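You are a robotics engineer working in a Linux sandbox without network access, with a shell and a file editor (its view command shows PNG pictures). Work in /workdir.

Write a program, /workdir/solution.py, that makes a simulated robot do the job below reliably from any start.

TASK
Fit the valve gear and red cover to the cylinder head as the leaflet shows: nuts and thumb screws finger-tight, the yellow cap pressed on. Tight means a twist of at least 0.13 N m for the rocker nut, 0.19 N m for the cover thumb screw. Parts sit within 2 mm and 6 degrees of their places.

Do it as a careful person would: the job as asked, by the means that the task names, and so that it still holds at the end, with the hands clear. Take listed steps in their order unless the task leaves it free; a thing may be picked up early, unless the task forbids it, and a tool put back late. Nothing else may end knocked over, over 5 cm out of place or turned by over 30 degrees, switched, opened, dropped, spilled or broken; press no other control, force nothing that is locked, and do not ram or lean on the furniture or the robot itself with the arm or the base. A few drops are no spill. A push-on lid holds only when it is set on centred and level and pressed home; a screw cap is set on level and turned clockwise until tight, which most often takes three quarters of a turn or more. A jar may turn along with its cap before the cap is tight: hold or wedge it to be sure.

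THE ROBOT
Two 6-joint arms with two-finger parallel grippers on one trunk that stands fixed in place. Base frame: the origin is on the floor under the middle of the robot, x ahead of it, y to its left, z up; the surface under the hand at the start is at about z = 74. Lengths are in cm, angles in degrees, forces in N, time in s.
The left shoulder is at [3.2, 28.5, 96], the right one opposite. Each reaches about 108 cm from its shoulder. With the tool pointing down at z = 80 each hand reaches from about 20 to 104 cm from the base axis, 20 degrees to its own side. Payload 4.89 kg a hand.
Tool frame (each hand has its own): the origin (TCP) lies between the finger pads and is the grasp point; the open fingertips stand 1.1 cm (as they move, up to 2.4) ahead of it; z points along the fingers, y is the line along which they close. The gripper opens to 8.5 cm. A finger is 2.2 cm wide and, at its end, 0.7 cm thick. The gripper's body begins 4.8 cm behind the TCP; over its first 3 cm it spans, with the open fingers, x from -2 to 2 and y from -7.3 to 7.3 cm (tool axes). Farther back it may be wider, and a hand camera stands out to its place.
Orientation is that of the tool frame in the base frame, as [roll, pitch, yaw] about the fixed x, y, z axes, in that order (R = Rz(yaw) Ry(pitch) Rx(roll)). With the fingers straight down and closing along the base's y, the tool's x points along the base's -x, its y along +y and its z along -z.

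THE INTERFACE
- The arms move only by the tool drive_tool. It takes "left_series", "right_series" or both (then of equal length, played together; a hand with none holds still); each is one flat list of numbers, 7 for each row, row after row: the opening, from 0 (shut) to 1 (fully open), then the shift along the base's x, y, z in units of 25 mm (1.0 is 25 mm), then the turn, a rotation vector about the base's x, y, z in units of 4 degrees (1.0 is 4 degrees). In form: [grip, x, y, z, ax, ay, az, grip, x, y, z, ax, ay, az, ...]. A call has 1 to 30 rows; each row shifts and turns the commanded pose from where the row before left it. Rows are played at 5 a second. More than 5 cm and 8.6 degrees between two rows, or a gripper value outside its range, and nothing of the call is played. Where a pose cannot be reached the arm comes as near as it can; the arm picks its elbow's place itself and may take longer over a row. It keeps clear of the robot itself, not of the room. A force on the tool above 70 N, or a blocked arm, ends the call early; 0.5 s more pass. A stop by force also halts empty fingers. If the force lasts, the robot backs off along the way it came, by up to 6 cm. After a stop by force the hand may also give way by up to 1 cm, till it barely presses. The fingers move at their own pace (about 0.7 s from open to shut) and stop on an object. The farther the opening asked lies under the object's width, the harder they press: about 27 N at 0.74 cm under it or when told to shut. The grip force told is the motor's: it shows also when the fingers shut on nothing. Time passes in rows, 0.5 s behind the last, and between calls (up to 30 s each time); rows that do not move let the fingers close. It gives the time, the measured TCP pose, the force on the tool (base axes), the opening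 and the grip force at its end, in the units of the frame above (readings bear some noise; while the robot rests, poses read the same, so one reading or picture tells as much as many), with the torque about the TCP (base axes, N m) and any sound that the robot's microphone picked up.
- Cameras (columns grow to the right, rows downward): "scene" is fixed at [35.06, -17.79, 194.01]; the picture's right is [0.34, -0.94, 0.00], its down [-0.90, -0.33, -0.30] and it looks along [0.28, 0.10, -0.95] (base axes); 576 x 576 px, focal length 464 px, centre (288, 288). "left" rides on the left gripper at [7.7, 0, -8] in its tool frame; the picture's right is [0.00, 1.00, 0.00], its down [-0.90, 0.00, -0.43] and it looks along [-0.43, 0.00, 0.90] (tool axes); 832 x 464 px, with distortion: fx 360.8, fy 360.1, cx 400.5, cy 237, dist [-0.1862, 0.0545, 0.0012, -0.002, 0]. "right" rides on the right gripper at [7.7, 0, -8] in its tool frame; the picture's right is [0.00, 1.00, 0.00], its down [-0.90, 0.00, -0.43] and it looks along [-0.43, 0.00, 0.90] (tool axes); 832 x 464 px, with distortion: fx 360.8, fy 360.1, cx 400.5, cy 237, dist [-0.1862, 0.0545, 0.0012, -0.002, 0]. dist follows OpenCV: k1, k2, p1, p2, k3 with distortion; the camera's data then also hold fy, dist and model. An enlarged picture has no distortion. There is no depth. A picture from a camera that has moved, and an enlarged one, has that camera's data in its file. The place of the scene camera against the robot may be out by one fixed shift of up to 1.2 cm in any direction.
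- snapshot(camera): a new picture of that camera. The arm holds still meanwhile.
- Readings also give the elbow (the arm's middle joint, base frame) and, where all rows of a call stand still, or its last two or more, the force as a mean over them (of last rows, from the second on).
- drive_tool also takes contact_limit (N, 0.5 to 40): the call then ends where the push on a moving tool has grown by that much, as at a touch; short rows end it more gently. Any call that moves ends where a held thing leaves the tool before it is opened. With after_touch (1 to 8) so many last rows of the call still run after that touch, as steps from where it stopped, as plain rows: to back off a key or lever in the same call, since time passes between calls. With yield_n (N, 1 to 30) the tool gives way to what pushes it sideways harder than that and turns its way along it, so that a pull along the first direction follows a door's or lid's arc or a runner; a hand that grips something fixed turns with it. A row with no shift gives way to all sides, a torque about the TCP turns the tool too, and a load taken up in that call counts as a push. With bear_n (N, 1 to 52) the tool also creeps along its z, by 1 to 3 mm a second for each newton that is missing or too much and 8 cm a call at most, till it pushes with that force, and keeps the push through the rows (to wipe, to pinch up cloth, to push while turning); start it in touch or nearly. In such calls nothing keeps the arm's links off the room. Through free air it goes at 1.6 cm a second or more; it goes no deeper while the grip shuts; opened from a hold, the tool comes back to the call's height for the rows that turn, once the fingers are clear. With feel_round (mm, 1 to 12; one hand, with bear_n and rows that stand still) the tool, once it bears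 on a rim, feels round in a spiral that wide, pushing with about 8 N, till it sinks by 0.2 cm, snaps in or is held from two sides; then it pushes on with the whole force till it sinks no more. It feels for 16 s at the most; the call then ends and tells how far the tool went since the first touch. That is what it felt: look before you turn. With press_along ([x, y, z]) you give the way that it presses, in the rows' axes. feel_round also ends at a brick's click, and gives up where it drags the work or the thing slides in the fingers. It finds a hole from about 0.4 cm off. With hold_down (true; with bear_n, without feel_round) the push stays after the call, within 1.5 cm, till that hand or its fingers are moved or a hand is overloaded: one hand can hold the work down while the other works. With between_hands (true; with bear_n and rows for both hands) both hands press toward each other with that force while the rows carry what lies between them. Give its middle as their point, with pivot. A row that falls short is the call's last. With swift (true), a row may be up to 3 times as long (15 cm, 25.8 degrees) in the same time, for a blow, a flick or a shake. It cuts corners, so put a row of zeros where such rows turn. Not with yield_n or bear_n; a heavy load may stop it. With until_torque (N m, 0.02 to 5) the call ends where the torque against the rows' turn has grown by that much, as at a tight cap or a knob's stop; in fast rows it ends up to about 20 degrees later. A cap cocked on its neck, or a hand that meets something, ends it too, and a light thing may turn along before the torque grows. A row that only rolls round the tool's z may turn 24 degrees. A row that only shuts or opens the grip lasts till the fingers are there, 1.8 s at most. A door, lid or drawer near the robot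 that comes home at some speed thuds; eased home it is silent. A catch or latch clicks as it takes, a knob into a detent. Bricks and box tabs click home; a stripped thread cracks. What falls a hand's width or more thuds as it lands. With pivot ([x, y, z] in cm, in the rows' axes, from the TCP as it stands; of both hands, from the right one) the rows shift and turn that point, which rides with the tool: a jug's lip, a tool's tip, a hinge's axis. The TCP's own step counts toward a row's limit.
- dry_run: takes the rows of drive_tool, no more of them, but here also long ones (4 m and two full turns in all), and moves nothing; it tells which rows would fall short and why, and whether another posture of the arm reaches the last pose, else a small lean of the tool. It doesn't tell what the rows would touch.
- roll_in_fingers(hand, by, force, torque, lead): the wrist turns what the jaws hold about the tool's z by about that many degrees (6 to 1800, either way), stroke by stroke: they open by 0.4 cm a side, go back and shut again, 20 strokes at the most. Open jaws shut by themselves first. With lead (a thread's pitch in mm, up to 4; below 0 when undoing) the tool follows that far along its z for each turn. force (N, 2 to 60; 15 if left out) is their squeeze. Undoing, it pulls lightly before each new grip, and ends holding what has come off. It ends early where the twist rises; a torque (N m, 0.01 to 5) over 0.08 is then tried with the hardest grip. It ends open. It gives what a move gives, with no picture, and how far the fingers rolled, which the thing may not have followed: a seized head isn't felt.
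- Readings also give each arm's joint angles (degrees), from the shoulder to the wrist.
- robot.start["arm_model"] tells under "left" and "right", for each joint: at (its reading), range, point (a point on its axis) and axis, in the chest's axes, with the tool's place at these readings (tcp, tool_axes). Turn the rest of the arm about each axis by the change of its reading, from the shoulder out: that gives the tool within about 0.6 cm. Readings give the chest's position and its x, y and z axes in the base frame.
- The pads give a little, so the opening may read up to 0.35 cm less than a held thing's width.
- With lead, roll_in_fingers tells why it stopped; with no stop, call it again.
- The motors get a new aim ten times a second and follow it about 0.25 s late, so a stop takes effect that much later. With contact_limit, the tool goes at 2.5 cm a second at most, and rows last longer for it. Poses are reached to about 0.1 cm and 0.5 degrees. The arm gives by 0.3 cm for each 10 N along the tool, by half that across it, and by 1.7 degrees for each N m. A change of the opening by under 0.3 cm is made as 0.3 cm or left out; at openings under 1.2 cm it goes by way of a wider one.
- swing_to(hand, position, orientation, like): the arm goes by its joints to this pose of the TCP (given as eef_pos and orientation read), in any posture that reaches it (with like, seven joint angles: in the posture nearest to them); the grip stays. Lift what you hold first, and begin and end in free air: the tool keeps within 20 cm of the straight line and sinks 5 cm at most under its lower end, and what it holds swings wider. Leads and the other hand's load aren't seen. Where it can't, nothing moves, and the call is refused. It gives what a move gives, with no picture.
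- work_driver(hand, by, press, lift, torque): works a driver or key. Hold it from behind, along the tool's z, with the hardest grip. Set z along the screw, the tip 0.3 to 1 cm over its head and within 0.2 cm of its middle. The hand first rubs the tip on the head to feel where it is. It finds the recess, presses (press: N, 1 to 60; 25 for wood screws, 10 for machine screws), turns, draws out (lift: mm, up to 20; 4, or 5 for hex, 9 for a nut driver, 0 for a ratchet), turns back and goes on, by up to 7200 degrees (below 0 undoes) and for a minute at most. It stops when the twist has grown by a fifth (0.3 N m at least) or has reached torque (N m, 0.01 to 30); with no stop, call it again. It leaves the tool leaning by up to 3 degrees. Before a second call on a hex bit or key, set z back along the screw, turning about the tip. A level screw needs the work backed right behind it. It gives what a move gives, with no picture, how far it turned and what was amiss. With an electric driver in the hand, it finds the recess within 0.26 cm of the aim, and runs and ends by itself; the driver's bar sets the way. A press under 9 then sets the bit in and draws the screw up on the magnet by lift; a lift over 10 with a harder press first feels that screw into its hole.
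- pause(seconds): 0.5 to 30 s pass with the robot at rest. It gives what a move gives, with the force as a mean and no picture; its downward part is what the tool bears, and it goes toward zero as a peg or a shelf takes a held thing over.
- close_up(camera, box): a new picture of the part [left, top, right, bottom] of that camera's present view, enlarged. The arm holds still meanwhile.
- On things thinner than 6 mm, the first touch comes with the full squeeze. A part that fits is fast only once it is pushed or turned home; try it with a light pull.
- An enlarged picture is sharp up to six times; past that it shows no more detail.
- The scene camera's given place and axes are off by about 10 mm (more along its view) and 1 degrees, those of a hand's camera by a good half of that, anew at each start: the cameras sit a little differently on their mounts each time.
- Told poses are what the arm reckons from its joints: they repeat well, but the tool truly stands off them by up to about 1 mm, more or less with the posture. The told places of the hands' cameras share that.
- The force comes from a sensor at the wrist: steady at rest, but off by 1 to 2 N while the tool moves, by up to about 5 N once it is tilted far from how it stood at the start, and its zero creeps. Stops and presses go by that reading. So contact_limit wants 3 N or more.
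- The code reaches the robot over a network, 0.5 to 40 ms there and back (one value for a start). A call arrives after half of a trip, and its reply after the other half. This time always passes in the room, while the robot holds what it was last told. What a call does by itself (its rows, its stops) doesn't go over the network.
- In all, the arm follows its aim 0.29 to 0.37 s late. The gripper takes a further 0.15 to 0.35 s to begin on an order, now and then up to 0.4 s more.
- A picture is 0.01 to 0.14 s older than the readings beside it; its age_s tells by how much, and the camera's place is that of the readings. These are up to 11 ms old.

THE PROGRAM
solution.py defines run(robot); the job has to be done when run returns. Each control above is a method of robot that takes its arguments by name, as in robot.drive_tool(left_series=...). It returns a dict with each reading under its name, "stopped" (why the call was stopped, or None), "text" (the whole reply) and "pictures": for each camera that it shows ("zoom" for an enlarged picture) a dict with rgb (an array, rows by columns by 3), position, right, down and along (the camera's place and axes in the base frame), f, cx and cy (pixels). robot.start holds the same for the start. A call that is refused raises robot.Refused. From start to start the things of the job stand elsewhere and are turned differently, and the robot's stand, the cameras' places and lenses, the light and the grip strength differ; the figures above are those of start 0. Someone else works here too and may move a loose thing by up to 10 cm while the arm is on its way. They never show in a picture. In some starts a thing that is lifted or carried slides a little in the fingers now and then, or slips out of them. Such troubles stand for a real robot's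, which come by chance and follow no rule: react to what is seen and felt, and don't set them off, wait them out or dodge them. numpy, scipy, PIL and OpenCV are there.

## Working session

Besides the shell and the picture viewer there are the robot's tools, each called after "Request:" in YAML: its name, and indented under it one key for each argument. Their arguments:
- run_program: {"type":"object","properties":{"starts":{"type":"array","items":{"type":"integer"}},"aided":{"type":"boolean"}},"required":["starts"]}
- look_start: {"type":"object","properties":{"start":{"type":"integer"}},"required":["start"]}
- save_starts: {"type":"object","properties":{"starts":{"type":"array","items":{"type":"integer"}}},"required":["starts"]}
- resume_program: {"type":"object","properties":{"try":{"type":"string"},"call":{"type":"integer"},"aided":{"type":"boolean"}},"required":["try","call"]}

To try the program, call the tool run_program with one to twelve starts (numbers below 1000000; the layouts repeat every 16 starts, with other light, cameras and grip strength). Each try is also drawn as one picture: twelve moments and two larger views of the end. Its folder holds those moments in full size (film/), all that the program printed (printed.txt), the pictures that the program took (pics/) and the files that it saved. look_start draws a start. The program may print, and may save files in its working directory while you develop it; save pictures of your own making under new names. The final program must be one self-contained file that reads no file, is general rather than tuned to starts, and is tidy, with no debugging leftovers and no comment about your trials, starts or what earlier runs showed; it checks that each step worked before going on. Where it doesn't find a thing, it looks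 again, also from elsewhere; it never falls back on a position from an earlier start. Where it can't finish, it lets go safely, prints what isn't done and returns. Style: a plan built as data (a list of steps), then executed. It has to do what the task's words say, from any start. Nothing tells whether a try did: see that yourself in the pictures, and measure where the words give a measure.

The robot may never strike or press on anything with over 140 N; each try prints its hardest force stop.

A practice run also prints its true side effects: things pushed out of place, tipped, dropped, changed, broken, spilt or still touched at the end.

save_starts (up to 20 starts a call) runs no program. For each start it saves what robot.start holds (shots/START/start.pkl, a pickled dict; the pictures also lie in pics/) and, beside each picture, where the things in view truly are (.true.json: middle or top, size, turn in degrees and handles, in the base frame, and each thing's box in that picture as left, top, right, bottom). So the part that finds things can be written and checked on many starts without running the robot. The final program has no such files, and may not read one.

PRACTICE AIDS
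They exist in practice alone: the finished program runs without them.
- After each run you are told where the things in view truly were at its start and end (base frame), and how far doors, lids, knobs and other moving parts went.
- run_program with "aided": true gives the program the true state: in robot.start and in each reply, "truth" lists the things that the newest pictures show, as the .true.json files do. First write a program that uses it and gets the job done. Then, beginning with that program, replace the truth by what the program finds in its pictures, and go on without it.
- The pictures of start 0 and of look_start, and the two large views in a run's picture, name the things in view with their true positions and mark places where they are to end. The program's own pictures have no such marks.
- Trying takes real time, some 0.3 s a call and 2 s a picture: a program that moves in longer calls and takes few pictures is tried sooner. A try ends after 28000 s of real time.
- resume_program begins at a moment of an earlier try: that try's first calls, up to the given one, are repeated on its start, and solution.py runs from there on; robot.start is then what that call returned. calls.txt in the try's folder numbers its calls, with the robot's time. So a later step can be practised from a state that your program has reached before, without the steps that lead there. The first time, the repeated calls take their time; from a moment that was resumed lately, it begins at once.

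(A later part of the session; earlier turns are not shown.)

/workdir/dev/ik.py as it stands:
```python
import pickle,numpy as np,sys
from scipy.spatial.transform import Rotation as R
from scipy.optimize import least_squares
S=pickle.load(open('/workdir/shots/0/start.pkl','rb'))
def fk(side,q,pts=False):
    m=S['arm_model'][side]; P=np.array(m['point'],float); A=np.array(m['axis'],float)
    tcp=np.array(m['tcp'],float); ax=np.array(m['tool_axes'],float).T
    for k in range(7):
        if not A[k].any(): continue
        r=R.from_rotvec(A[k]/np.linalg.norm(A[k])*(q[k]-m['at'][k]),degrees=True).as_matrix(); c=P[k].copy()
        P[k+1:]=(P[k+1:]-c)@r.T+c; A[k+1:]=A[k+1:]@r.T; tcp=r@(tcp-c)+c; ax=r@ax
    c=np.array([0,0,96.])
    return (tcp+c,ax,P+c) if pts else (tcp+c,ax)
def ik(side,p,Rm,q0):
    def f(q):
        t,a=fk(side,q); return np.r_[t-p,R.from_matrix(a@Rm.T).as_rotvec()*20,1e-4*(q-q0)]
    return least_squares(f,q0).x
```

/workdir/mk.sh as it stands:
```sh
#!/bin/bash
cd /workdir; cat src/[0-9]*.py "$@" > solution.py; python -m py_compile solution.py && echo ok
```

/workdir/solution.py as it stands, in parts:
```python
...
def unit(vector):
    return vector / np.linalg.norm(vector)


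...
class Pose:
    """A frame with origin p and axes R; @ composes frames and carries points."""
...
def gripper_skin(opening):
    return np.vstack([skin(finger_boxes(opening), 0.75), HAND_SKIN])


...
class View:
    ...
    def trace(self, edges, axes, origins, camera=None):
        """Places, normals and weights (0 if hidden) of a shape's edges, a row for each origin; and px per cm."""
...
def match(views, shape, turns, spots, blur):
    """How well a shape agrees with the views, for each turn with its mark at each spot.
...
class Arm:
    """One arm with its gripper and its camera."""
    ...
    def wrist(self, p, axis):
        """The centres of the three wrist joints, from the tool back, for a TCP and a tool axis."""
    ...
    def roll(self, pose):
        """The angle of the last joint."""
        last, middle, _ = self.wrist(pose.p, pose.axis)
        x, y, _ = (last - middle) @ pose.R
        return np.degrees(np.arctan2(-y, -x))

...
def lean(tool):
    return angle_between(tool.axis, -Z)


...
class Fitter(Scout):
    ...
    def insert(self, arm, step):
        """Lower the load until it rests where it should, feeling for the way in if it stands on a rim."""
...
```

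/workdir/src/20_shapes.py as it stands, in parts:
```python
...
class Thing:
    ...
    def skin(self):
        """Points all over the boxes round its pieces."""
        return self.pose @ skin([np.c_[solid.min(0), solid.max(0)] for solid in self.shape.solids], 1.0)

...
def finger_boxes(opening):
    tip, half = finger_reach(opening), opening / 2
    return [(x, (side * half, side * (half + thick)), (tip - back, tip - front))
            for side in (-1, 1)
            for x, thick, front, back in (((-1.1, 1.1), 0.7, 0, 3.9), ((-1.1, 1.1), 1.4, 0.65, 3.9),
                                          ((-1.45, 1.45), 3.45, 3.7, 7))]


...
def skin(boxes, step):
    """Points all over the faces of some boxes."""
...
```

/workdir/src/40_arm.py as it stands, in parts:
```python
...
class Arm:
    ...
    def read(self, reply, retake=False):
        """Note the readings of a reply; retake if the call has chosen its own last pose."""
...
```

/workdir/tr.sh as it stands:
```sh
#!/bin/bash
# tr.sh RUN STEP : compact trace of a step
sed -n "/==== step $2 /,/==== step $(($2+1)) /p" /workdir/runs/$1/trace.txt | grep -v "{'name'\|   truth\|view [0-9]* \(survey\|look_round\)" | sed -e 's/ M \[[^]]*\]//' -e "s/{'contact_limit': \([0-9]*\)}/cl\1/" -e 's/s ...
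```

View /workdir/view/a.png

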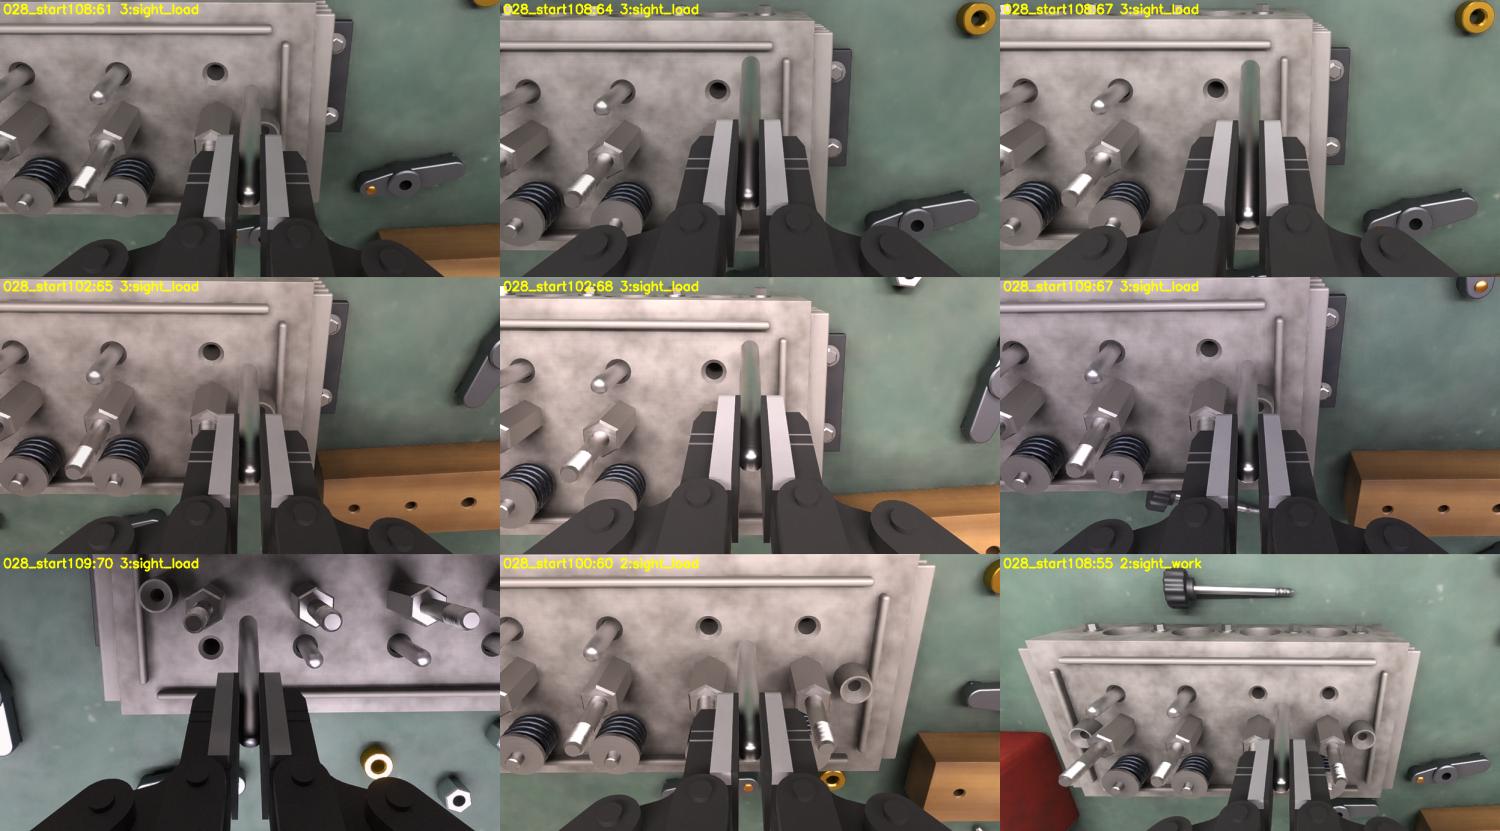

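```bash
cd /workdir && ./tr.sh 028_start102 19 | head -60
```

```text
==== step 19 thumb screw call 587
588 r 1 [0. 0. 0.] -> [62.1,-7.94,94.83] [-179.4,0.0,-134.8] F [1.0,-0.7,-1.4] w 3.65 
589 r 24 [ -9.3 -16.3 0. ] -> [52.92,-24.21,94.87] [-179.8,-39.8,97.1] F [1.0,-0.6,-1.8] w 3.65 
590 r 13 [ -0.1 -0.1 -10.1] cl10 -> [52.83,-24.3,84.76] [-179.8,-39.8,97.2] F [1.5,-0.8,-0.7] w 3.65 
 view 154 sight
 fit thumb screw [ 51.76 -14.6 74.25] yaw -84.2 axis [ 0.1 -0.99 0.14] moved [-0.01 -0.01 0. ] edges 0.64
592 r 14 [-0.1 0.1 -5.5] cl8 -> [52.68,-24.22,79.21] [-179.7,-39.9,96.1] F [0.6,-0.8,-1.4] w 3.65 
 view 155 sight
 fit thumb screw [ 51.74 -14.6 74.25] yaw -84.1 axis [ 0.1 -0.98 0.14] moved [0.11 0.01 0. ] edges 0.61
594 r 3 [0.1 0. 0.1] -> [52.78,-24.23,79.3] [-179.7,-39.9,96.1] F [0.9,-0.1,-1.1] w 3.65 
595 r 9 [ 0. 0. -2.5] cl5 -> [52.81,-24.25,76.77] [-179.7,-39.9,96.1] F [1.1,-0.3,-1.0] w 3.65 
596 r 1 [0. 0. 0.] -> [52.81,-24.25,76.78] [-179.7,-39.9,96.1] F [1.0,-0.1,-1.3] w 3.65 
 view 156 sight
 fit thumb screw [ 51.77 -14.59 74.25] yaw -84.2 axis [ 0.1 -0.98 0.14] moved [0.08 0.02 0. ] edges 0.60
598 r 1 [0. 0. 0.] -> [52.81,-24.25,76.79] [-179.7,-39.9,96.1] F [0.9,-0.1,-1.0] w 2.64 
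599 r 3 [0. 0. 4.] -> [52.79,-24.27,80.8] [-179.7,-39.9,96.1] F [0.7,-0.9,-2.4] w 2.64 
600 r 20 [ 4.73 3.69 18. ] -> [57.46,-20.47,98.76] [148.1,10.3,154.5] F [0.0,-1.5,-1.1] w 2.64 
601 r 10 [3.5 2.6 0. ] -> [61.04,-17.92,98.78] [-179.7,42.0,-164.9] F [-1.0,-2.2,0.2] w 2.64 
 view 157 sight_load
 fit thumb screw [ 62.4 -17.57 88.83] yaw 14.9 axis [-0.03 -0.01 1. ] moved [0.23 0.09 0.02] edges 0.74
 load [-0.01 -0. 1.71] shift [-0.02 -0. -0.01] turn [-0.1 -1.6 0.1]
 view 158 sight_work
 fit cover [62.09 -7.98 79.72] yaw 0.0 axis [0. 0. 1.] moved [0.02 0.02 0. ] edges 0.79
604 r 3 [0. 0.1 0. ] -> [60.96,-17.78,98.78] [-179.2,40.6,-164.6] F [-1.1,-2.0,0.1] w 2.64 
605 r 3 [ 0.1 -0.1 0. ] -> [61.12,-17.89,98.8] [-179.2,40.6,-164.6] F [-1.1,-1.9,-0.2] w 2.64 
606 r 3 [-0.1 0. 0. ] -> [61.01,-17.85,98.8] [-179.2,40.6,-164.6] F [-1.0,-1.4,0.0] w 2.64 
607 r 30 [ 0. 0. -5.93] cl5 -> [61.07,-17.85,92.8] [-179.2,40.6,-164.6] F [-1.3,-0.6,-0.1] w 2.64 
608 r 16 [ 0. 0. -3.17] cl5 -> [60.85,-17.9,90.4] [-179.4,39.7,-164.7] F [-4.2,-3.8,-1.9] w 2.64 TOUCH13
609 r 1 [0. 0. 0.] -> [60.85,-17.91,90.4] [-179.4,39.7,-164.7] F [-1.0,-0.9,-0.1] w 3.51 stops so far: 1,the hardest at 70 N
610 r 6 [0. 0. 5.] -> [60.88,-17.86,95.48] [-179.1,40.1,-164.5] F [-0.5,-1.2,-0.1] w 3.51 stops so far: 1,the hardest at 70 N
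611 r 1 [0. 0. 0.] -> [60.88,-17.86,95.48] [-179.1,40.1,-164.5] F [-0.4,-1.3,-0.3] w 3.51 stops so far: 1,the hardest at 70 N
612 r 8 [1.2 0.3 0. ] -> [62.09,-17.54,95.51] [-180.0,0.6,-164.9] F [-0.5,-0.5,-1.0] w 3.51 stops so far: 1,the hardest at 70 N
613 r 3 [0. 0. 0.] -> [62.11,-17.54,95.47] [-179.7,-0.1,-164.9] F [-0.5,-0.4,-1.2] w 3.51 stops so far: 1,the hardest at 70 N
614 r 3 [ 0. 0. -0.8] -> [62.12,-17.55,94.68] [-179.7,-0.1,-164.9] F [0.7,0.0,-0.8] w 3.48 stops so far: 1,the hardest at 70 N
 view 159 sight_work
 fit cover [61.99 -8.01 79.72] yaw -0.2 axis [0. 0. 1.] moved [-0.1 -0.03 0. ] edges 0.77
616 r 3 [-0.2 -0.1 0. ] -> [61.91,-17.68,94.68] [-179.7,-0.1,-164.9] F [0.4,0.1,-1.4] w 3.48 stops so far: 1,the hardest at 70 N
617 r 3 [0. 0.1 0. ] -> [61.93,-17.57,94.69] [-179.7,-0.1,-164.9] F [-0.2,0.0,-1.8] w 3.48 stops so far: 1,the hardest at 70 N
618 r 14 [ 0. 0. -4.] cl5 -> [61.95,-17.55,90.61] [-179.7,-0.1,-164.9] F [0.2,-1.1,-0.9] w 3.48 stops so far: 1,the hardest at 70 N
619 r 1 [0. 0. 0.] -> [61.96,-17.6,90.61] [-179.6,-0.1,-164.9] F [0.6,-2.9,-0.7] w 2.64 stops so far: 1,the hardest at 70 N
620 roll_ r 1 [0. 0. 0.] {'by': 1800,'torque': 0.28,'lead': 1.0} -> [61.98,-17.64,90.43] [-179.6,-1.0,35.7] F [0.6,-0.7,-2.1] w 3.88 stops so far: 1,the hardest at 70 N f
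621 roll_ r 1 [0. 0. 0.] {'by': 1800,'torque': 0.28,'lead': 1.0} -> [61.95,-17.67,90.32] [-179.5,-0.9,35.9] F [0.5,-1.0,-1.4] w 3.88 stops so far: 1,the hardest at 70 N f
622 roll_ r 1 [0. 0. 0.] {'by': 1800,'torque': 0.28,'lead': 1.0} -> [62.02,-17.62,90.35] [179.7,0.7,-133.0] F [0.9,-0.4,-1.5] w 3.91 the twist at the wrist rose to the to
623 r 6 [0. 0. 5.] -> [62.04,-17.62,95.33] [179.7,0.7,-133.0] F [0.4,0.2,-1.9] w 3.91 stops so far: 1,the hardest at 70 N
 view 160 inspect
 fit thumb screw [ 61.96 -17.52 79.72] yaw 19.8 axis [0. 0. 1.] moved [ 0.01 -0.01 0. ] edges 0.58
 inspected thumb screw rolled 2184.0 felt False
==== step 20 thumb screw call 624
```

```bash
cd /workdir && ./tr.sh 028_start101 1 | head -30; echo; ./tr.sh 028_start107 0 | head -70; grep -l "passed its limit\|passed i" runs/02[3-8]*/trace.txt; grep -h "slide pushrod" runs/02[3-7]*/printed.txt | cut -c1-150 | head -20
```

```text
==== step 1 pushrod call 162
163 l 1 [0. 0. 0.] -> [54.27,-15.13,88.01] [-179.6,0.0,-179.9] F [-0.3,-0.7,-0.3] w 1.75 
164 l 3 [0. 0. 2.3] -> [54.28,-15.11,90.29] [-179.6,0.0,-179.9] F [-0.2,-0.6,-0.5] w 1.75 
165 l 12 [13.7 38.1 0. ] -> [67.98,22.99,90.3] [179.8,-0.1,180.0] F [0.0,-0.4,-0.3] w 1.75 
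 view 51 sight_rod
 fit pushrod block [68.06 21.16 74. ] yaw 0.1 axis [0. 0. 1.] moved [-0.02 0.06 0. ] edges 0.82
167 l 14 [ 0. -0.1 -5.5] cl8 -> [67.96,22.85,84.84] [179.8,-0.1,180.0] F [-0.3,0.0,0.4] w 1.75 
 view 52 sight_rod
 fit pushrod block [68.07 20.98 74. ] yaw 0.1 axis [0. 0. 1.] moved [ 0.01 -0.03 0. ] edges 0.75
169 l 3 [ 0. -0.1 -0.1] -> [68.0,22.75,84.74] [179.8,-0.1,180.0] F [-0.4,0.1,0.2] w 1.75 
170 l 9 [ 0. 0. -2.5] cl5 -> [67.94,22.71,82.15] [179.8,-0.1,180.0] F [-0.2,-0.1,-0.1] w 1.75 
171 l 1 [0. 0. 0.] -> [67.95,22.71,82.15] [179.8,-0.1,180.0] F [-0.4,0.3,0.0] w 1.75 
 view 53 sight_rod
 fit pushrod block [68.05 20.93 74. ] yaw 0.1 axis [0. 0. 1.] moved [-0.02 -0.05 0. ] edges 0.71
173 l 1 [0. 0. 0.] -> [67.95,22.75,82.15] [179.8,-0.1,180.0] F [-0.6,0.5,-0.2] w 0.8 
174 l 3 [0. 0. 4.] -> [67.98,22.73,86.19] [179.8,-0.1,180.0] F [-0.2,0.1,-0.4] w 0.8 
175 l 8 [ -5.34 -12.16 2. ] -> [62.67,10.55,88.21] [179.8,-0.1,180.0] F [-0.6,-0.2,-1.0] w 0.8 
176 l 5 [0. 0. 6.7] -> [62.66,10.56,94.91] [179.8,-0.1,180.0] F [-0.6,-0.2,-0.6] w 0.8 
177 l 9 [ -8.4 -19.1 0. ] -> [54.19,-8.6,94.85] [179.7,-0.1,180.0] F [-0.5,-0.1,-0.2] w 0.0 stopped in row 9 (left hand): the held thing left the tool; 
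178 l 6 [0. 0. 6.] -> [54.21,-8.6,100.86] [179.8,-0.1,180.0] F [-0.4,0.3,-0.5] w 0.0 heard: thud
179 l 1 [0. 0. 0.] -> [54.21,-8.6,100.86] [179.8,-0.1,180.0] F [0.1,0.1,-0.6] w 8.5 
180 l 8 [-8.2 14.7 0. ] -> [45.95,6.1,100.83] [-179.9,-5.0,-160.0] F [-0.1,-0.4,-0.5] w 8.5 
181 l 3 [ 0.1 0. -2.3] -> [46.04,6.12,98.58] [-180.0,-5.0,-160.1] F [0.3,0.1,0.1] w 8.5 
183 l 17 [ 0. 26. 0.] -> [46.05,32.05,98.54] [-179.9,-5.1,160.3] F [-0.7,-0.6,-0.3] w 8.5 
185 l 10 [19.7 10.6 0. ] -> [65.79,42.67,98.54] [-179.8,-10.2,140.0] F [-0.8,-0.1,-1.0] w 8.5 
187 l 22 [ -1.7 -22.9 0. ] -> [64.07,19.83,98.52] [179.8,-15.0,-119.9] F [-0.1,-0.3,0.0] w 8.5 
188 l 3 [ 0. -0.1 -0.4] -> [64.04,19.72,98.13] [179.8,-15.0,-119.9] F [0.3,-0.4,-0.1] w 8.5 
190 l 3 [0. 0. 3.1] -> [64.0,19.71,101.27] [180.0,-15.0,-120.0] F [0.0,-0.1,-0.1] w 8.5 
191 l 11 [ 14.8 -14. 0. ] -> [78.83,5.64,101.28] [-179.8,-12.9,-150.1] F [-0.2,0.0,-0.7] w 8.5 
193 l 16 [ 3.7 19. 0. ] -> [82.52,24.68,101.23] [-179.9,-11.9,150.2] F [-0.7,-0.6,-1.2] w 8.5 

==== step 0 pushrod call 159
160 l 1 [0. 0. 0.] -> [70.24,38.05,98.04] [179.9,4.1,20.2] F [-0.8,0.3,0.4] w 1.67 
161 l 29 [ 15.1 -14.7 0. ] -> [85.33,23.48,97.99] [-179.9,-0.2,174.9] F [0.0,-0.3,0.8] w 1.67 
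162 l 3 [ 0. -0.2 0.1] -> [85.34,23.31,98.1] [-179.9,-0.2,174.8] F [-0.4,-1.0,0.3] w 1.67 
163 l 10 [ 0. 0. -7.8] cl10 -> [85.32,23.29,90.33] [-179.9,-0.2,174.8] F [-0.1,-0.2,0.5] w 1.67 
 view 52 sight_rod
 fit pushrod block [85.57 25.35 74. ] yaw -5.3 axis [0. 0. 1.] moved [ 0.02 -0.04 0. ] edges 0.81
165 l 14 [ 0.1 0.1 -5.5] cl8 -> [85.45,23.4,84.74] [-179.9,-0.2,174.8] F [-0.4,-0.6,0.0] w 1.67 
 view 53 sight_rod
 fit pushrod block [85.56 25.38 74. ] yaw -5.4 axis [0. 0. 1.] moved [-0.01 -0.05 0. ] edges 0.74
167 l 3 [-0.1 0. 0. ] -> [85.32,23.41,84.82] [-179.9,-0.2,174.8] F [-0.9,-0.3,0.1] w 1.67 
168 l 9 [ 0. 0. -2.5] cl5 -> [85.31,23.4,82.32] [-179.9,-0.2,174.8] F [-1.1,-0.8,1.1] w 1.67 
169 l 1 [0. 0. 0.] -> [85.32,23.4,82.33] [-179.9,-0.2,174.8] F [-1.0,-1.0,0.9] w 1.67 
 view 54 sight_rod
 fit pushrod block [85.56 25.38 74. ] yaw -5.4 axis [0. 0. 1.] moved [ 0. -0. 0.] edges 0.73
171 l 1 [0. 0. 0.] -> [85.32,23.4,82.33] [-179.9,-0.2,174.8] F [-0.7,-0.5,0.9] w 0.79 
172 l 3 [0. 0. 4.] -> [85.36,23.39,86.33] [-179.9,-0.2,174.8] F [0.3,-1.3,0.0] w 0.79 
173 l 1 [0. 0. 2.] -> [85.34,23.41,88.25] [-179.9,-0.2,174.8] F [-0.1,-0.7,-0.5] w 0.79 
174 l 5 [0. 0. 6.8] -> [85.36,23.42,95.12] [-179.9,-0.2,174.8] F [-1.0,-1.1,0.0] w 0.79 
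175 l 14 [-16.2 -31.8 0. ] -> [69.14,-8.41,95.14] [-179.9,0.2,179.7] F [0.1,-0.5,0.1] w 0.79 
176 l 9 [ 0. 0. -6.1] cl10 -> [69.12,-8.42,88.98] [-179.9,0.2,179.7] F [-0.4,0.0,1.0] w 0.79 
 view 55 sight_load
 fit pushrod [68.67 -8.43 81.27] yaw -0.3 axis [0.08 0. 1. ] moved [ 0.02 -0. 0. ] edges 0.23
 load [-0.06 -0. 1.53] shift [-0. -0. -0.] turn [ 0. 5. -0.]
 view 56 sight_work
 fit cylinder head [72. -3.04 79.75] yaw -0.1 axis [0. 0. 1.] moved [ 0.01 -0.04 0. ] edges 0.72
179 l 4 [-0.1 -1.8 0.1] -> [69.03,-10.12,89.14] [-179.9,5.0,179.7] F [-0.6,-0.5,0.5] w 0.79 
180 l 3 [ 0. -0.1 -0.1] -> [69.04,-10.27,89.01] [-179.9,5.0,179.7] F [0.1,-1.2,0.3] w 0.79 
 view 57 sight_work
 fit cylinder head [72.02 -3.04 79.75] yaw -0.0 axis [0. 0. 1.] moved [0.02 0. 0. ] edges 0.65
182 l 30 [ 0. 0. -6.] cl5 -> [69.06,-10.3,88.64] [-179.9,5.0,179.7] F [-0.2,-0.7,1.4] w 0.79 TOUCH5
183 l 5 [0. 0. 0.] {'bear_n': 8,'press_along': [0.0,0.0,-1.0],'feel_round': 3} -> [68.91,-10.23,88.3] [180.0,5.3,178.9] F [-1.4,-1.0,9.2] w 0.77 the left tool went since 
184 l 6 [0. 0. 0.9] -> [68.91,-10.22,88.72] [-180.0,5.2,179.5] F [0.0,-0.6,-0.6] w 0.77 
185 l 30 [ 0. 0. -5.82] cl5 -> [68.91,-10.22,88.31] [-180.0,5.2,179.5] F [0.2,-1.3,1.4] w 0.77 TOUCH5
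186 l 4 [0. 0. 0.7] -> [68.9,-10.23,89.0] [-180.0,5.2,179.5] F [0.1,-0.6,-0.2] w 0.77 
187 l 4 [0. 0. 4.1] -> [68.89,-10.21,93.08] [-180.0,5.2,179.5] F [-0.5,-0.3,0.2] w 0.77 
188 l 3 [0.1 1.8 0. ] -> [69.04,-8.34,93.07] [179.8,4.7,-180.0] F [0.0,-1.1,0.0] w 0.77 
189 l 7 [ 0. -0.1 -4. ] cl10 -> [68.99,-8.5,89.11] [179.8,4.7,-180.0] F [-0.5,-0.2,0.8] w 0.77 
 view 58 sight_load
 fit pushrod [69.33 -8.52 81.4 ] yaw 0.0 axis [-0.02 0. 1. ] moved [ 0.04 -0.05 0.01] edges 0.20
 load [-0.07 -0.01 1.52] shift [-0.01 -0.01 -0. ] turn [ 0.4 -1.6 -0. ]
 view 59 sight_work
 fit cylinder head [72.02 -3.06 79.75] yaw -0.0 axis [0. 0. 1.] moved [ 0.01 -0.02 0. ] edges 0.70
192 l 4 [ 0.1 -1.8 0. ] -> [69.11,-10.29,89.12] [179.4,3.1,180.0] F [-0.3,-0.2,0.2] w 0.77 
 view 60 sight_work
 fit cylinder head [72.04 -3.05 79.75] yaw -0.0 axis [0. 0. 1.] moved [0.02 0.01 0. ] edges 0.64
194 l 30 [ 0. 0. -6.] cl5 -> [69.08,-10.29,83.95] [179.4,3.1,180.0] F [-0.2,-0.4,1.0] w 0.77 TOUCH29
195 l 5 [0. 0. 0.] {'bear_n': 8,'press_along': [0.0,0.0,-1.0],'feel_round': 3} -> [68.85,-10.16,83.9] [-179.7,3.9,-179.3] F [2.2,-1.1,0.8] w 0.77 stopped in row 5 (left h
196 l 8 [ 0. 0. -1.5] cl5 -> [68.86,-10.19,83.9] [-179.7,4.0,-179.3] F [1.3,-1.2,1.4] w 0.77 TOUCH3
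197 l 13 [0. 0. 5.2] -> [68.81,-10.13,89.03] [-179.7,3.9,-179.3] F [-0.2,-1.2,-0.4] w 0.77 
198 l 4 [0. 0. 4.] -> [68.8,-10.14,93.08] [-179.7,3.9,-179.3] F [-0.5,-1.2,0.5] w 0.77 
199 l 3 [0.3 1.7 0. ] -> [69.11,-8.47,93.05] [179.6,3.2,-179.9] F [-0.2,-1.6,0.0] w 0.77 
200 l 6 [ 0. 0. -4.] cl10 -> [69.12,-8.49,89.09] [179.6,3.2,-179.9] F [-0.5,-0.4,0.9] w 0.77 
 view 61 sight_load
 fit pushrod [69.23 -8.45 81.37] yaw 0.1 axis [ 0.01 -0.01 1. ] moved [-0.03 0.04 -0. ] edges 0.14
 load [-0.06 -0. 1.53] shift [0. 0.01 0. ] turn [-0.3 0.2 0. ]
 view 62 sight_work
 fit cylinder head [72.03 -3.03 79.75] yaw -0.0 axis [0. 0. 1.] moved [-0.01 0.02 0. ] edges 0.70
203 l 4 [-0.1 -1.7 0. ] -> [69.03,-10.16,89.04] [179.8,3.5,-179.9] F [-0.5,-0.5,-0.4] w 0.77 
204 l 3 [ 0. -0.1 0. ] -> [69.02,-10.28,89.01] [179.8,3.5,-179.8] F [-0.2,0.1,0.3] w 0.77 
 view 63 sight_work
 fit cylinder head [72.01 -3.04 79.75] yaw -0.0 axis [0. 0. 1.] moved [-0.02 -0.01 0. ] edges 0.66
206 l 30 [ 0. 0. -6.] cl5 -> [69.0,-10.29,83.89] [179.9,3.6,-179.8] F [0.3,-0.9,2.0] w 0.77 TOUCH29
207 l 5 [0. 0. 0.] {'bear_n': 8,'press_along': [0.0,0.0,-1.0],'feel_round': 3} -> [68.82,-10.21,83.78] [-179.8,4.4,-179.7] F [1.3,-1.7,0.5] w 0.77 stopped in row 5 (left 
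208 l 8 [ 0. 0. -1.4] cl5 -> [68.83,-10.23,83.78] [-179.8,4.5,-179.7] F [0.9,-1.4,1.4] w 0.77 TOUCH4
209 l 13 [0. 0. 5.2] -> [68.82,-10.28,88.9] [-179.8,4.5,-179.7] F [-0.6,0.0,-0.2] w 0.77 
210 l 6 [0. 0. 6.] -> [68.82,-10.27,94.96] [-179.8,4.5,-179.7] F [0.1,-1.4,0.4] w 0.77 
211 l 23 [-14.7 -7. 0. ] -> [54.08,-17.2,94.96] [-179.8,-64.6,59.5] F [0.7,-1.7,-0.2] w 0.77 
212 l 17 [ 0. -0.1 -14.8] cl10 -> [54.09,-17.31,80.08] [-179.8,-64.5,59.5] F [0.1,-1.6,0.2] w 0.77 
 view 64 sight_load
runs/028_start108/trace.txt
(survey c138 v40 lacks ) [0 c138 v40] [1 c164 v47] [2 c191 v54] [3 c217 v61]   slide pushrod 64 [ 0.01 -0.01  0.  ] [  0.5 -15.1   0.1]
  slide pushrod 67 [0.02 0.02 0.02] [-0.6 16.4 -0.1]
  slide pushrod 130 [-0.01  0.01 -0.01] [ -0.1 -10.6   0. ]
  slide pushrod 159 [-0.01 -0.02 -0.01] [  0.5 -10.7  -0.4]
  slide pushrod 162 [ 0. -0.  0.] [ -0.1 -10.3   0. ]
  slide pushrod 165 [ 0.   -0.01  0.  ] [ 0.3 -2.5 -0.1]
```

```bash
cd /workdir && cat > dev/flip.py <<'E'
def run(robot):
    s=robot.start
    print({k:v for k,v in s.items() if k.startswith('left')})
    for g in (0.19,0.5,1.0):
        r=robot.dry_run(left_series=[g,0,0,0,0,0,0]); print('DRY',g,{k:v for k,v in r.items() if k!='pictures'})
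    r=robot.dry_run(left_series=[.19,0,0,1,0,0,0]*5); print('DRY up',r['text'])
    for g in (0.19,0.3,0.5,0.7,1.0):
        r=robot.drive_tool(left_series=[g,0,0,0,0,0,0]); print(g,r['left_eef_pos'],r['left_orientation'],r['left_joint angles'],r['stopped'])
        if r['stopped']: print(r['text']); break
E
cp dev/flip.py solution.py
```

```text
(no output)
```

Request:
resume_program:
  try: "028_start108"
  call: 250
  aided: true

```text
start 108: the program ran to its end; ended at 480 s after 9 calls; force stops 1, the hardest at 367 N; side effects: none; picture: runs/029_start108/film.png
truly, at the start (base frame, cm): pushrod middle [86.8, 38.4, 78.2], turned -86.0 degrees; rocker arm middle [65.9, 25.9, 74.7], turned 60.0 degrees; pivot collar middle [60.7, 18.2, 74.5], turned -91.0 degrees; pushrod middle [87.1, 34.4, 78.2], turned -86.0 degrees; rocker arm middle [85.1, 7.4, 74.7], turned 6.0 degrees; pivot collar middle [51.9, 13.7, 74.5], turned -95.0 degrees; pushrod middle [87.4, 30.4, 78.2], turned -86.0 degrees; rocker arm middle [68.2, 39.3, 74.7], turned -19.0 degrees; pivot collar middle [55.1, -7.1, 74.5], turned -79.0 degrees; pushrod middle [87.7, 26.4, 78.2], turned -86.0 degrees; rocker arm middle [79.7, 17.5, 74.7], turned 16.0 degrees; pivot collar middle [66.0, 19.8, 74.5], turned 82.0 degrees; rocker cover middle [81.5, -32.9, 78.9], turned 89.0 degrees; rocker nut middle [69.5, -39.4, 74.7], turned 153.0 degrees; rocker nut middle [54.6, -39.5, 74.7], turned 80.0 degrees; rocker nut middle [70.7, -32.9, 74.7], turned 178.0 degrees
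truly, at the end (base frame, cm): pushrod middle [60.0, -22.0, 74.4], turned 152.0 degrees; rocker arm middle [65.9, 25.9, 74.7], turned 60.0 degrees; pivot collar middle [60.7, 18.2, 74.5], turned -91.0 degrees; pushrod middle [69.2, -0.6, 79.0], turned -90.0 degrees; rocker arm middle [85.1, 7.4, 74.7], turned 6.0 degrees; pivot collar middle [51.9, 13.7, 74.5], turned -95.0 degrees; pushrod middle [69.2, -5.4, 79.0], turned -90.0 degrees; rocker arm middle [68.2, 39.3, 74.7], turned -19.0 degrees; pivot collar middle [55.1, -7.1, 74.5], turned -79.0 degrees; pushrod middle [69.2, -10.2, 79.0], turned -90.0 degrees; rocker arm middle [79.7, 17.5, 74.7], turned 16.0 degrees; pivot collar middle [66.0, 19.8, 74.5], turned 82.0 degrees; rocker cover middle [81.5, -32.9, 78.9], turned 89.0 degrees; rocker nut middle [69.5, -39.4, 74.7], turned 153.0 degrees; rocker nut middle [54.6, -39.5, 74.7], turned 80.0 degrees; rocker nut middle [70.7, -32.9, 74.7], turned 178.0 degrees
 [79.7, 17.5, 74.7], 'size': [2.4, 7.6, 1.5], 'yaw': 16.0, 'tilt': 0, 'foot_top_z': [74.0, 75.5]}, {'name': 'pivot collar', 'centre': [66.0, 19.8, 74.5], 'size': [2.0, 2.0, 1.0], 'yaw': 82.0, 'tilt': 0, 'foot_top_z': [74.0, 75.0]}, {'name': 'rocker cover', 'centre': [81.5, -32.9, 78.9], 'size': [22.4, 11.6, 9.8], 'yaw': 89.0, 'tilt': 0, 'foot_top_z': [74.0, 83.8]}, {'name': 'rocker nut', 'centre': [69.5, -39.4, 74.7], 'size': [1.7, 2.0, 1.4], 'yaw': 153.0, 'tilt': 0, 'foot_top_z': [74.0, 75.4]}, {'name': 'rocker nut', 'centre': [54.6, -39.5, 74.7], 'size': [1.7, 2.0, 1.4], 'yaw': 80.0, 'tilt': 0, 'foot_top_z': [74.0, 75.4]}, {'name': 'rocker nut', 'centre': [70.7, -32.9, 74.7], 'size': [1.7, 2.0, 1.4], 'yaw': 178.0, 'tilt': 0, 'foot_top_z': [74.0, 75.4]}]}
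DRY up every row is in reach
0.19 [52.71, -17.86, 81.17] [179.7, -64.2, 29.9] [58.4, 58.8, 0.0, 74.8, 137.7, 154.1, -94.4] None
0.3 [52.71, -17.86, 81.17] [179.7, -64.2, 30.0] [58.4, 58.8, 0.0, 74.8, 137.7, 154.1, -94.4] None
0.5 [52.71, -17.86, 81.17] [179.7, -64.2, 30.0] [58.4, 58.8, 0.0, 74.8, 137.7, 154.1, -94.4] None
0.7 [52.71, -17.86, 81.17] [179.7, -64.2, 30.0] [58.4, 58.8, 0.0, 74.8, 137.7, 154.1, -94.4] None
1.0 [54.77, -22.81, 75.67] [128.1, -71.9, 81.4] [60.3, 76.7, 0.0, 56.5, 141.0, 168.8, -83.6] stopped in row 1 (left hand): the force on the tool passed its limit at 367 N (the readings are from after the stop); the commanded pose is now the measured one
time_s: 479.6
left_eef_pos: [54.77, -22.81, 75.67]
left_orientation: [128.1, -71.9, 81.4]
left_wrist_force: [50.1, -12.9, 19.7]
left_mean force: [3.89, -2.27, -9.51]
left_moment: [0.61, 1.79, -0.35]
left_grip_width: 1.91
left_finger_force: 0.0
left_joint angles: [60.3, 76.7, 0.0, 56.5, 141.0, 168.8, -83.6]
left_elbow: [25.91, 5.68, 105.81]
right_eef_pos: [42.0, -55.9, 110.06]
right_orientation: [-180.0, -0.1, 180.0]
right_wrist_force: [-0.2, 0.2, 0.7]
right_mean force: [0.21, 0.83, 0.45]
right_moment: [-0.03, -0.01, 0.02]
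right_grip_width: 8.51
right_finger_force: 0.1
right_joint angles: [-41.3, -17.5, 0.0, 110.9, 93.2, 90.1, -41.3]
right_elbow: [-3.19, -33.1, 136.49]
left joints allow a turn about the tool's z of: [0.0, 0.0]
chest position: [-0.01, -0.01, 96.0]
chest axes: [[1.0, -0.0005, 0.0004], [0.0005, 1.0, -0.0002], [-0.0004, 0.0002, 1.0]]
stops so far: 1, the hardest at 367 N
stopped in row 1 (left hand): the force on the tool passed its limit at 367 N (the readings are from after the stop); the commanded pose is now the measured one
```

```bash
cd /workdir && python - <<'E'
import re
t=open('runs/029_start108/printed.txt').read()
for l in t.split('\n')[:6]:
    print(re.sub(r"'truth':.*","",l)[:1500]); print()
E
```

```text
{'left_eef_pos': [52.71, -17.86, 81.18], 'left_orientation': [179.7, -64.2, 29.9], 'left_wrist_force': [-0.8, -2.4, 2.4], 'left_mean force': [-1.02, -2.34, 2.49], 'left_moment': [0.09, 0.3, 0.25], 'left_grip_width': 1.63, 'left_finger_force': 0.2, 'left_joint angles': [58.4, 58.8, 0.0, 74.8, 137.7, 154.1, -94.4], 'left_elbow': [24.5, 10.67, 117.98], "left joints allow a turn about the tool's z of": [80.0, -270.0]}

DRY 0.19 {'stopped': None, 'text': 'every row is in reach', 'every row is in reach': '', 

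DRY 0.5 {'stopped': None, 'text': 'every row is in reach', 'every row is in reach': '', 

DRY 1.0 {'stopped': None, 'text': 'every row is in reach', 'every row is in reach': '', 

DRY up every row is in reach

0.19 [52.71, -17.86, 81.17] [179.7, -64.2, 29.9] [58.4, 58.8, 0.0, 74.8, 137.7, 154.1, -94.4] None
```

```bash
cd /workdir && ./mk.sh && cd dev && export OMP_NUM_THREADS=1 OPENBLAS_NUM_THREADS=1 && grep -h "out of reach" ../runs/*/printed.txt | cut -c1-120 | sort | uniq -c; grep -l "out of reach" ../runs/*/printed.txt; cat > self.py <<'E'
from ik import *
import re,glob
sys.path.insert(0,'/workdir')
import solution as s
np.set_printoptions(precision=1,suppress=True,linewidth=200)
class Rb: start=S
arms={k[0]:s.Arm(Rb,k) for k in('left','right')}
m=S['arm_model']['left']; P=np.array(m['point']); a=arms['l']
print(a.shoulder, a.wrist(a.pose.p,a.pose.axis),P+[0,0,96])
U,F=42.5,39.2
def seg(pts,a,b):
    t=np.clip((pts-a)@(b-a)/((b-a)@(b-a)),0,1); return np.linalg.norm(pts-a-t[:,None]*(b-a),axis=1).min()
def measure(arm,pose,w):
    last,mid,first=arm.wrist(pose.p,pose.axis)
    d=first-arm.shoulder; L=np.linalg.norm(d); u=d/L; up=s.unit(s.Z-u*u[2])
    x=(U*U-F*F+L*L)/(2*L); elbow=arm.shoulder+x*u+np.sqrt(max(0,U*U-x*x))*up
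    pts=pose@s.gripper_skin(w)
    return seg(pts,elbow,first),np.degrees(np.arcsin(s.unit(first-mid)@pose.axis)),arm.roll(pose)
if __name__=='__main__':
  rows=[]
  for f in sorted(glob.glob('/workdir/runs/02[0-8]*/trace.txt')):
    for l in open(f):
        g=re.match(r'(\d+) drive (.) .*-> (\[.*?\]) (\[.*?\]) F .* w (\S+) ',l)
        if g and not('028_start108' in f and int(g[1])>250):
            o=eval(g[4]); pose=s.Pose(eval(g[3]),R.from_euler('xyz',o,degrees=True).as_matrix())
            if s.lean(pose)>20:
                rows.append((*measure(arms[g[2]],pose,8.5),measure(arms[g[2]],pose,round(min(8.5,max(0,float(g[5]))),1))[0],float(g[5]),s.lean(pose),f.split('/')[3],g[1]))
  rows.sort(); print(len(rows)); seen=set()
  for r in rows:
    if (r[6],round(r[0])) not in seen and len(seen)<40: seen.add((r[6],round(r[0]))); print(np.array(r[:6]),r[6:])
  A=np.array([r[:6] for r in rows]); print(np.percentile(A[:,0],[1,2,5,10,25,50]),np.percentile(A[:,1],[0,1,5,25,50,75,95,99,100]))
E
python self.py
```

```text
ok
[ 6. 42. 96.] (array([ 52.9,  18.8, 134.6]), array([ 43.1,  20.8, 134.6]), array([ 45.7,  33.9, 134.6])) [[  6.   42.   96. ]
 [  3.3  28.5  96. ]
 [  3.3  28.5  96. ]
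 [  7.3  41.  138.5]
 [ 45.6  33.2 134.6]
 [ 43.1  20.8 134.6]
 [ 52.8  18.8 124.6]]
2616
[  2.4  54.8 -42.1   2.4   8.5  64.7] ('028_start107', '218')
[ 3.7 61.8 59.8  3.7  1.7 65.1] ('025_start62', '169')
[  4.5  43.4 -58.7   4.5   0.8  47.9] ('028_start107', '328')
[  4.5  64.1 -94.6   4.5   1.6  64.2] ('028_start108', '250')
[  4.6  42.6 -55.5   4.6   1.7  48.1] ('027_start87', '287')
[  4.7  33.2 -19.5   4.7   8.5  62.7] ('026_start65', '498')
[  5.5  37.9 -38.4   5.5   0.8  38.3] ('028_start107', '331')
[  5.7  37.2 -31.9   5.7   0.8  37.3] ('027_start87', '296')
[  5.8  33.3 -19.6   5.8   0.6  62.7] ('026_start65', '491')
[  5.9  36.2 -60.6   5.9   3.6  40.1] ('023_start55', '784')
[ 5.9 36.4 61.5  5.9  3.6 39.9] ('023_start51', '566')
[  6.   39.4 -21.8   6.    1.8  65.2] ('025_start55', '579')
[ 6.2 38.5 70.8  6.2  3.6 40.2] ('022_start41', '601')
[ 6.4 34.  51.5  6.4  0.8 43.6] ('026_start67', '235')
[ 6.5 38.9 73.8  6.5  3.6 40.1] ('022_start41', '599')
[  6.8  33.2 -19.5   6.8   1.5  62.7] ('026_start65', '496')
[ 6.8 31.5 56.7  6.8  7.5 36.2] ('026_start74', '593')
[  7.4  47.7 103.    7.4   1.7  48.4] ('026_start67', '223')
[  7.5  47.9 -85.8   7.5   1.7  48. ] ('026_start65', '440')
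[ 8.2 24.3 31.9  8.2  1.6 40.4] ('027_start86', '307')
[  8.2  42.9 -39.9   8.2   8.5  55.2] ('025_start62', '147')
[ 8.4 40.  87.   8.4  1.5 40. ] ('027_start81', '186')
[ 8.5 24.4 32.2  8.5  1.6 40.3] ('027_start86', '310')
[ 8.6 39.6 98.2  8.6  0.6 39.9] ('027_start84', '190')
[  8.6  22.2 -29.1   8.6   3.6  40.2] ('023_start56', '725')
[  8.7  22.  -29.1   8.7   3.6  39.8] ('020_start8', '274')
[  8.7  21.8 -28.7   8.7   3.5  39.8] ('028_start104', '634')
[   8.7   39.2 -104.4    8.7    0.8   40.1] ('026_start75', '377')
[  8.9  28.4 -18.1   8.9   0.6  28.4] ('026_start65', '553')
[  9.   20.9 -38.1   9.    1.7  32.1] ('028_start101', '558')
[  9.2  20.5 -57.6   9.2   3.6  23.8] ('023_start55', '860')
[  9.2  38.1 135.1   9.2   0.8  48. ] ('027_start80', '340')
[ 9.5 20.8 73.7  9.5  0.8 43.9] ('027_start80', '341')
[ 9.6 24.1 81.4  9.6  3.6 24.3] ('023_start55', '743')
[ 9.7 28.5 74.6  9.7  8.5 29.3] ('027_start88', '319')
[ 9.7 23.7 81.9  9.7  3.6 23.9] ('023_start61', '646')
[  9.8  34.  127.3   9.8   3.6  40.2] ('020_start13', '245')
[ 9.9 23.3 83.1  9.9  3.6 24.6] ('028_start103', '581')
[  9.9  18.1 -31.8   9.9   1.7  32.3] ('028_start101', '566')
[ 10.2  27.4 -17.4  10.2   1.7  60. ] ('025_start62', '1405')
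[ 4.6  6.   8.1  9.7 12.3 12.9] [-63.8 -45.  -37.1  -8.3   2.5  13.6  36.3  48.   64.1]
```

```bash
cd /workdir && grep -E "^(21[0-9]|22[0-3]) " runs/028_start107/trace.txt | cut -c1-200; cd dev; cat > q.py <<'E'
from self import *
def parts(arm,pose,w):
    last,mid,first=arm.wrist(pose.p,pose.axis)
    d=first-arm.shoulder; L=np.linalg.norm(d); u=d/L; up=s.unit(s.Z-u*u[2])
    x=(U*U-F*F+L*L)/(2*L); elbow=arm.shoulder+x*u+np.sqrt(max(0,U*U-x*x))*up
    return [round(seg(pose@s.skin([b],1.),elbow,first),1) for b in (*s.HAND_BOXES,)]+[round(seg(pose@s.skin(s.finger_boxes(w),1.),elbow,first),1)]
for p,o in (([54.09,-17.31,81.08],[-179.8,-64.5,59.5]),([52.71,-17.86,81.18],[179.7,-64.2,29.9])):
    pose=s.Pose(p,R.from_euler('xyz',o,degrees=True).as_matrix()); print(parts(arms['l'],pose,8.5))
    print(ik('left',pose.p,pose.R,np.array([58.4, 58.8, 0.0, 74.8, 137.7, 154.1, -94.4])))
E
python q.py
```

```text
210 drive l 6 [0. 0. 6.]  -> [68.82, -10.27, 94.96] [-179.8, 4.5, -179.7] F [0.1, -1.4, 0.4] M [0.21, 0.03, 0.0] w 0.77  t 552.1
211 drive l 23 [-14.7  -7.    0. ]  -> [54.08, -17.2, 94.96] [-179.8, -64.6, 59.5] F [0.7, -1.7, -0.2] M [0.14, 0.12, 0.24] w 0.77  t 557.6
212 drive l 17 [  0.   -0.1 -14.8] {'contact_limit': 10} -> [54.09, -17.31, 80.08] [-179.8, -64.5, 59.5] F [0.1, -1.6, 0.2] M [0.07, 0.09, 0.16] w 0.77  t 564.7
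214 drive l 20 [ 0.  0. -4.] {'contact_limit': 5} -> [54.06, -17.34, 76.08] [-179.8, -64.7, 59.5] F [0.8, -1.5, 1.4] M [0.08, 0.12, 0.24] w 0.77  t 569.5
215 drive l 1 [0. 0. 0.]  -> [54.11, -17.28, 76.06] [-179.9, -64.7, 59.5] F [0.8, -1.2, 0.6] M [0.03, 0.15, 0.21] w 1.67  t 570.8
216 drive l 6 [0. 0. 5.]  -> [54.11, -17.33, 81.12] [-179.8, -64.7, 59.5] F [0.5, -1.3, 0.3] M [0.08, 0.11, 0.19] w 1.67  t 572.7
217 drive l 1 [0. 0. 0.]  -> [54.11, -17.33, 81.11] [-179.8, -64.7, 59.5] F [0.5, -1.4, 0.4] M [0.09, 0.11, 0.19] w 8.51  t 574.6
218 drive l 6 [ 0.   0.  17.1]  -> [54.12, -17.27, 98.17] [-179.9, -64.7, 59.5] F [0.1, -2.1, 0.5] M [0.11, 0.1, 0.19] w 8.51  t 576.5
219 drive l 27 [-8.4 23.6  0.1]  -> [45.59, 6.18, 98.19] [180.0, -5.3, -160.0] F [-1.0, -0.8, 1.2] M [0.11, -0.16, -0.01] w 8.51  t 582.6
220 drive l 3 [0.1 0.1 0. ]  -> [45.7, 6.28, 98.18] [-180.0, -5.3, -160.1] F [-1.2, -0.8, 0.9] M [0.12, -0.2, 0.0] w 8.51  t 583.9
222 drive l 17 [ 0.3 26.1  0.1]  -> [45.98, 32.39, 98.35] [-179.9, -5.3, 159.9] F [-1.3, -1.2, 0.4] M [0.17, -0.22, -0.03] w 8.51  t 588.1
[ 6. 42. 96.] (array([ 52.9,  18.8, 134.6]), array([ 43.1,  20.8, 134.6]), array([ 45.7,  33.9, 134.6])) [[  6.   42.   96. ]
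 [  3.3  28.5  96. ]
 [  3.3  28.5  96. ]
 [  7.3  41.  138.5]
 [ 45.6  33.2 134.6]
 [ 43.1  20.8 134.6]
 [ 52.8  18.8 124.6]]
[np.float64(10.8), np.float64(8.4), np.float64(15.6), np.float64(2.5), np.float64(13.8)]
[ 55.7  72.    0.   34.3  64.2 144.6 -42.2]
[np.float64(4.5), np.float64(6.3), np.float64(11.6), np.float64(8.6), np.float64(7.7)]
[ 58.4  58.8  -0.   74.9 137.9 154.1 -94.6]
```

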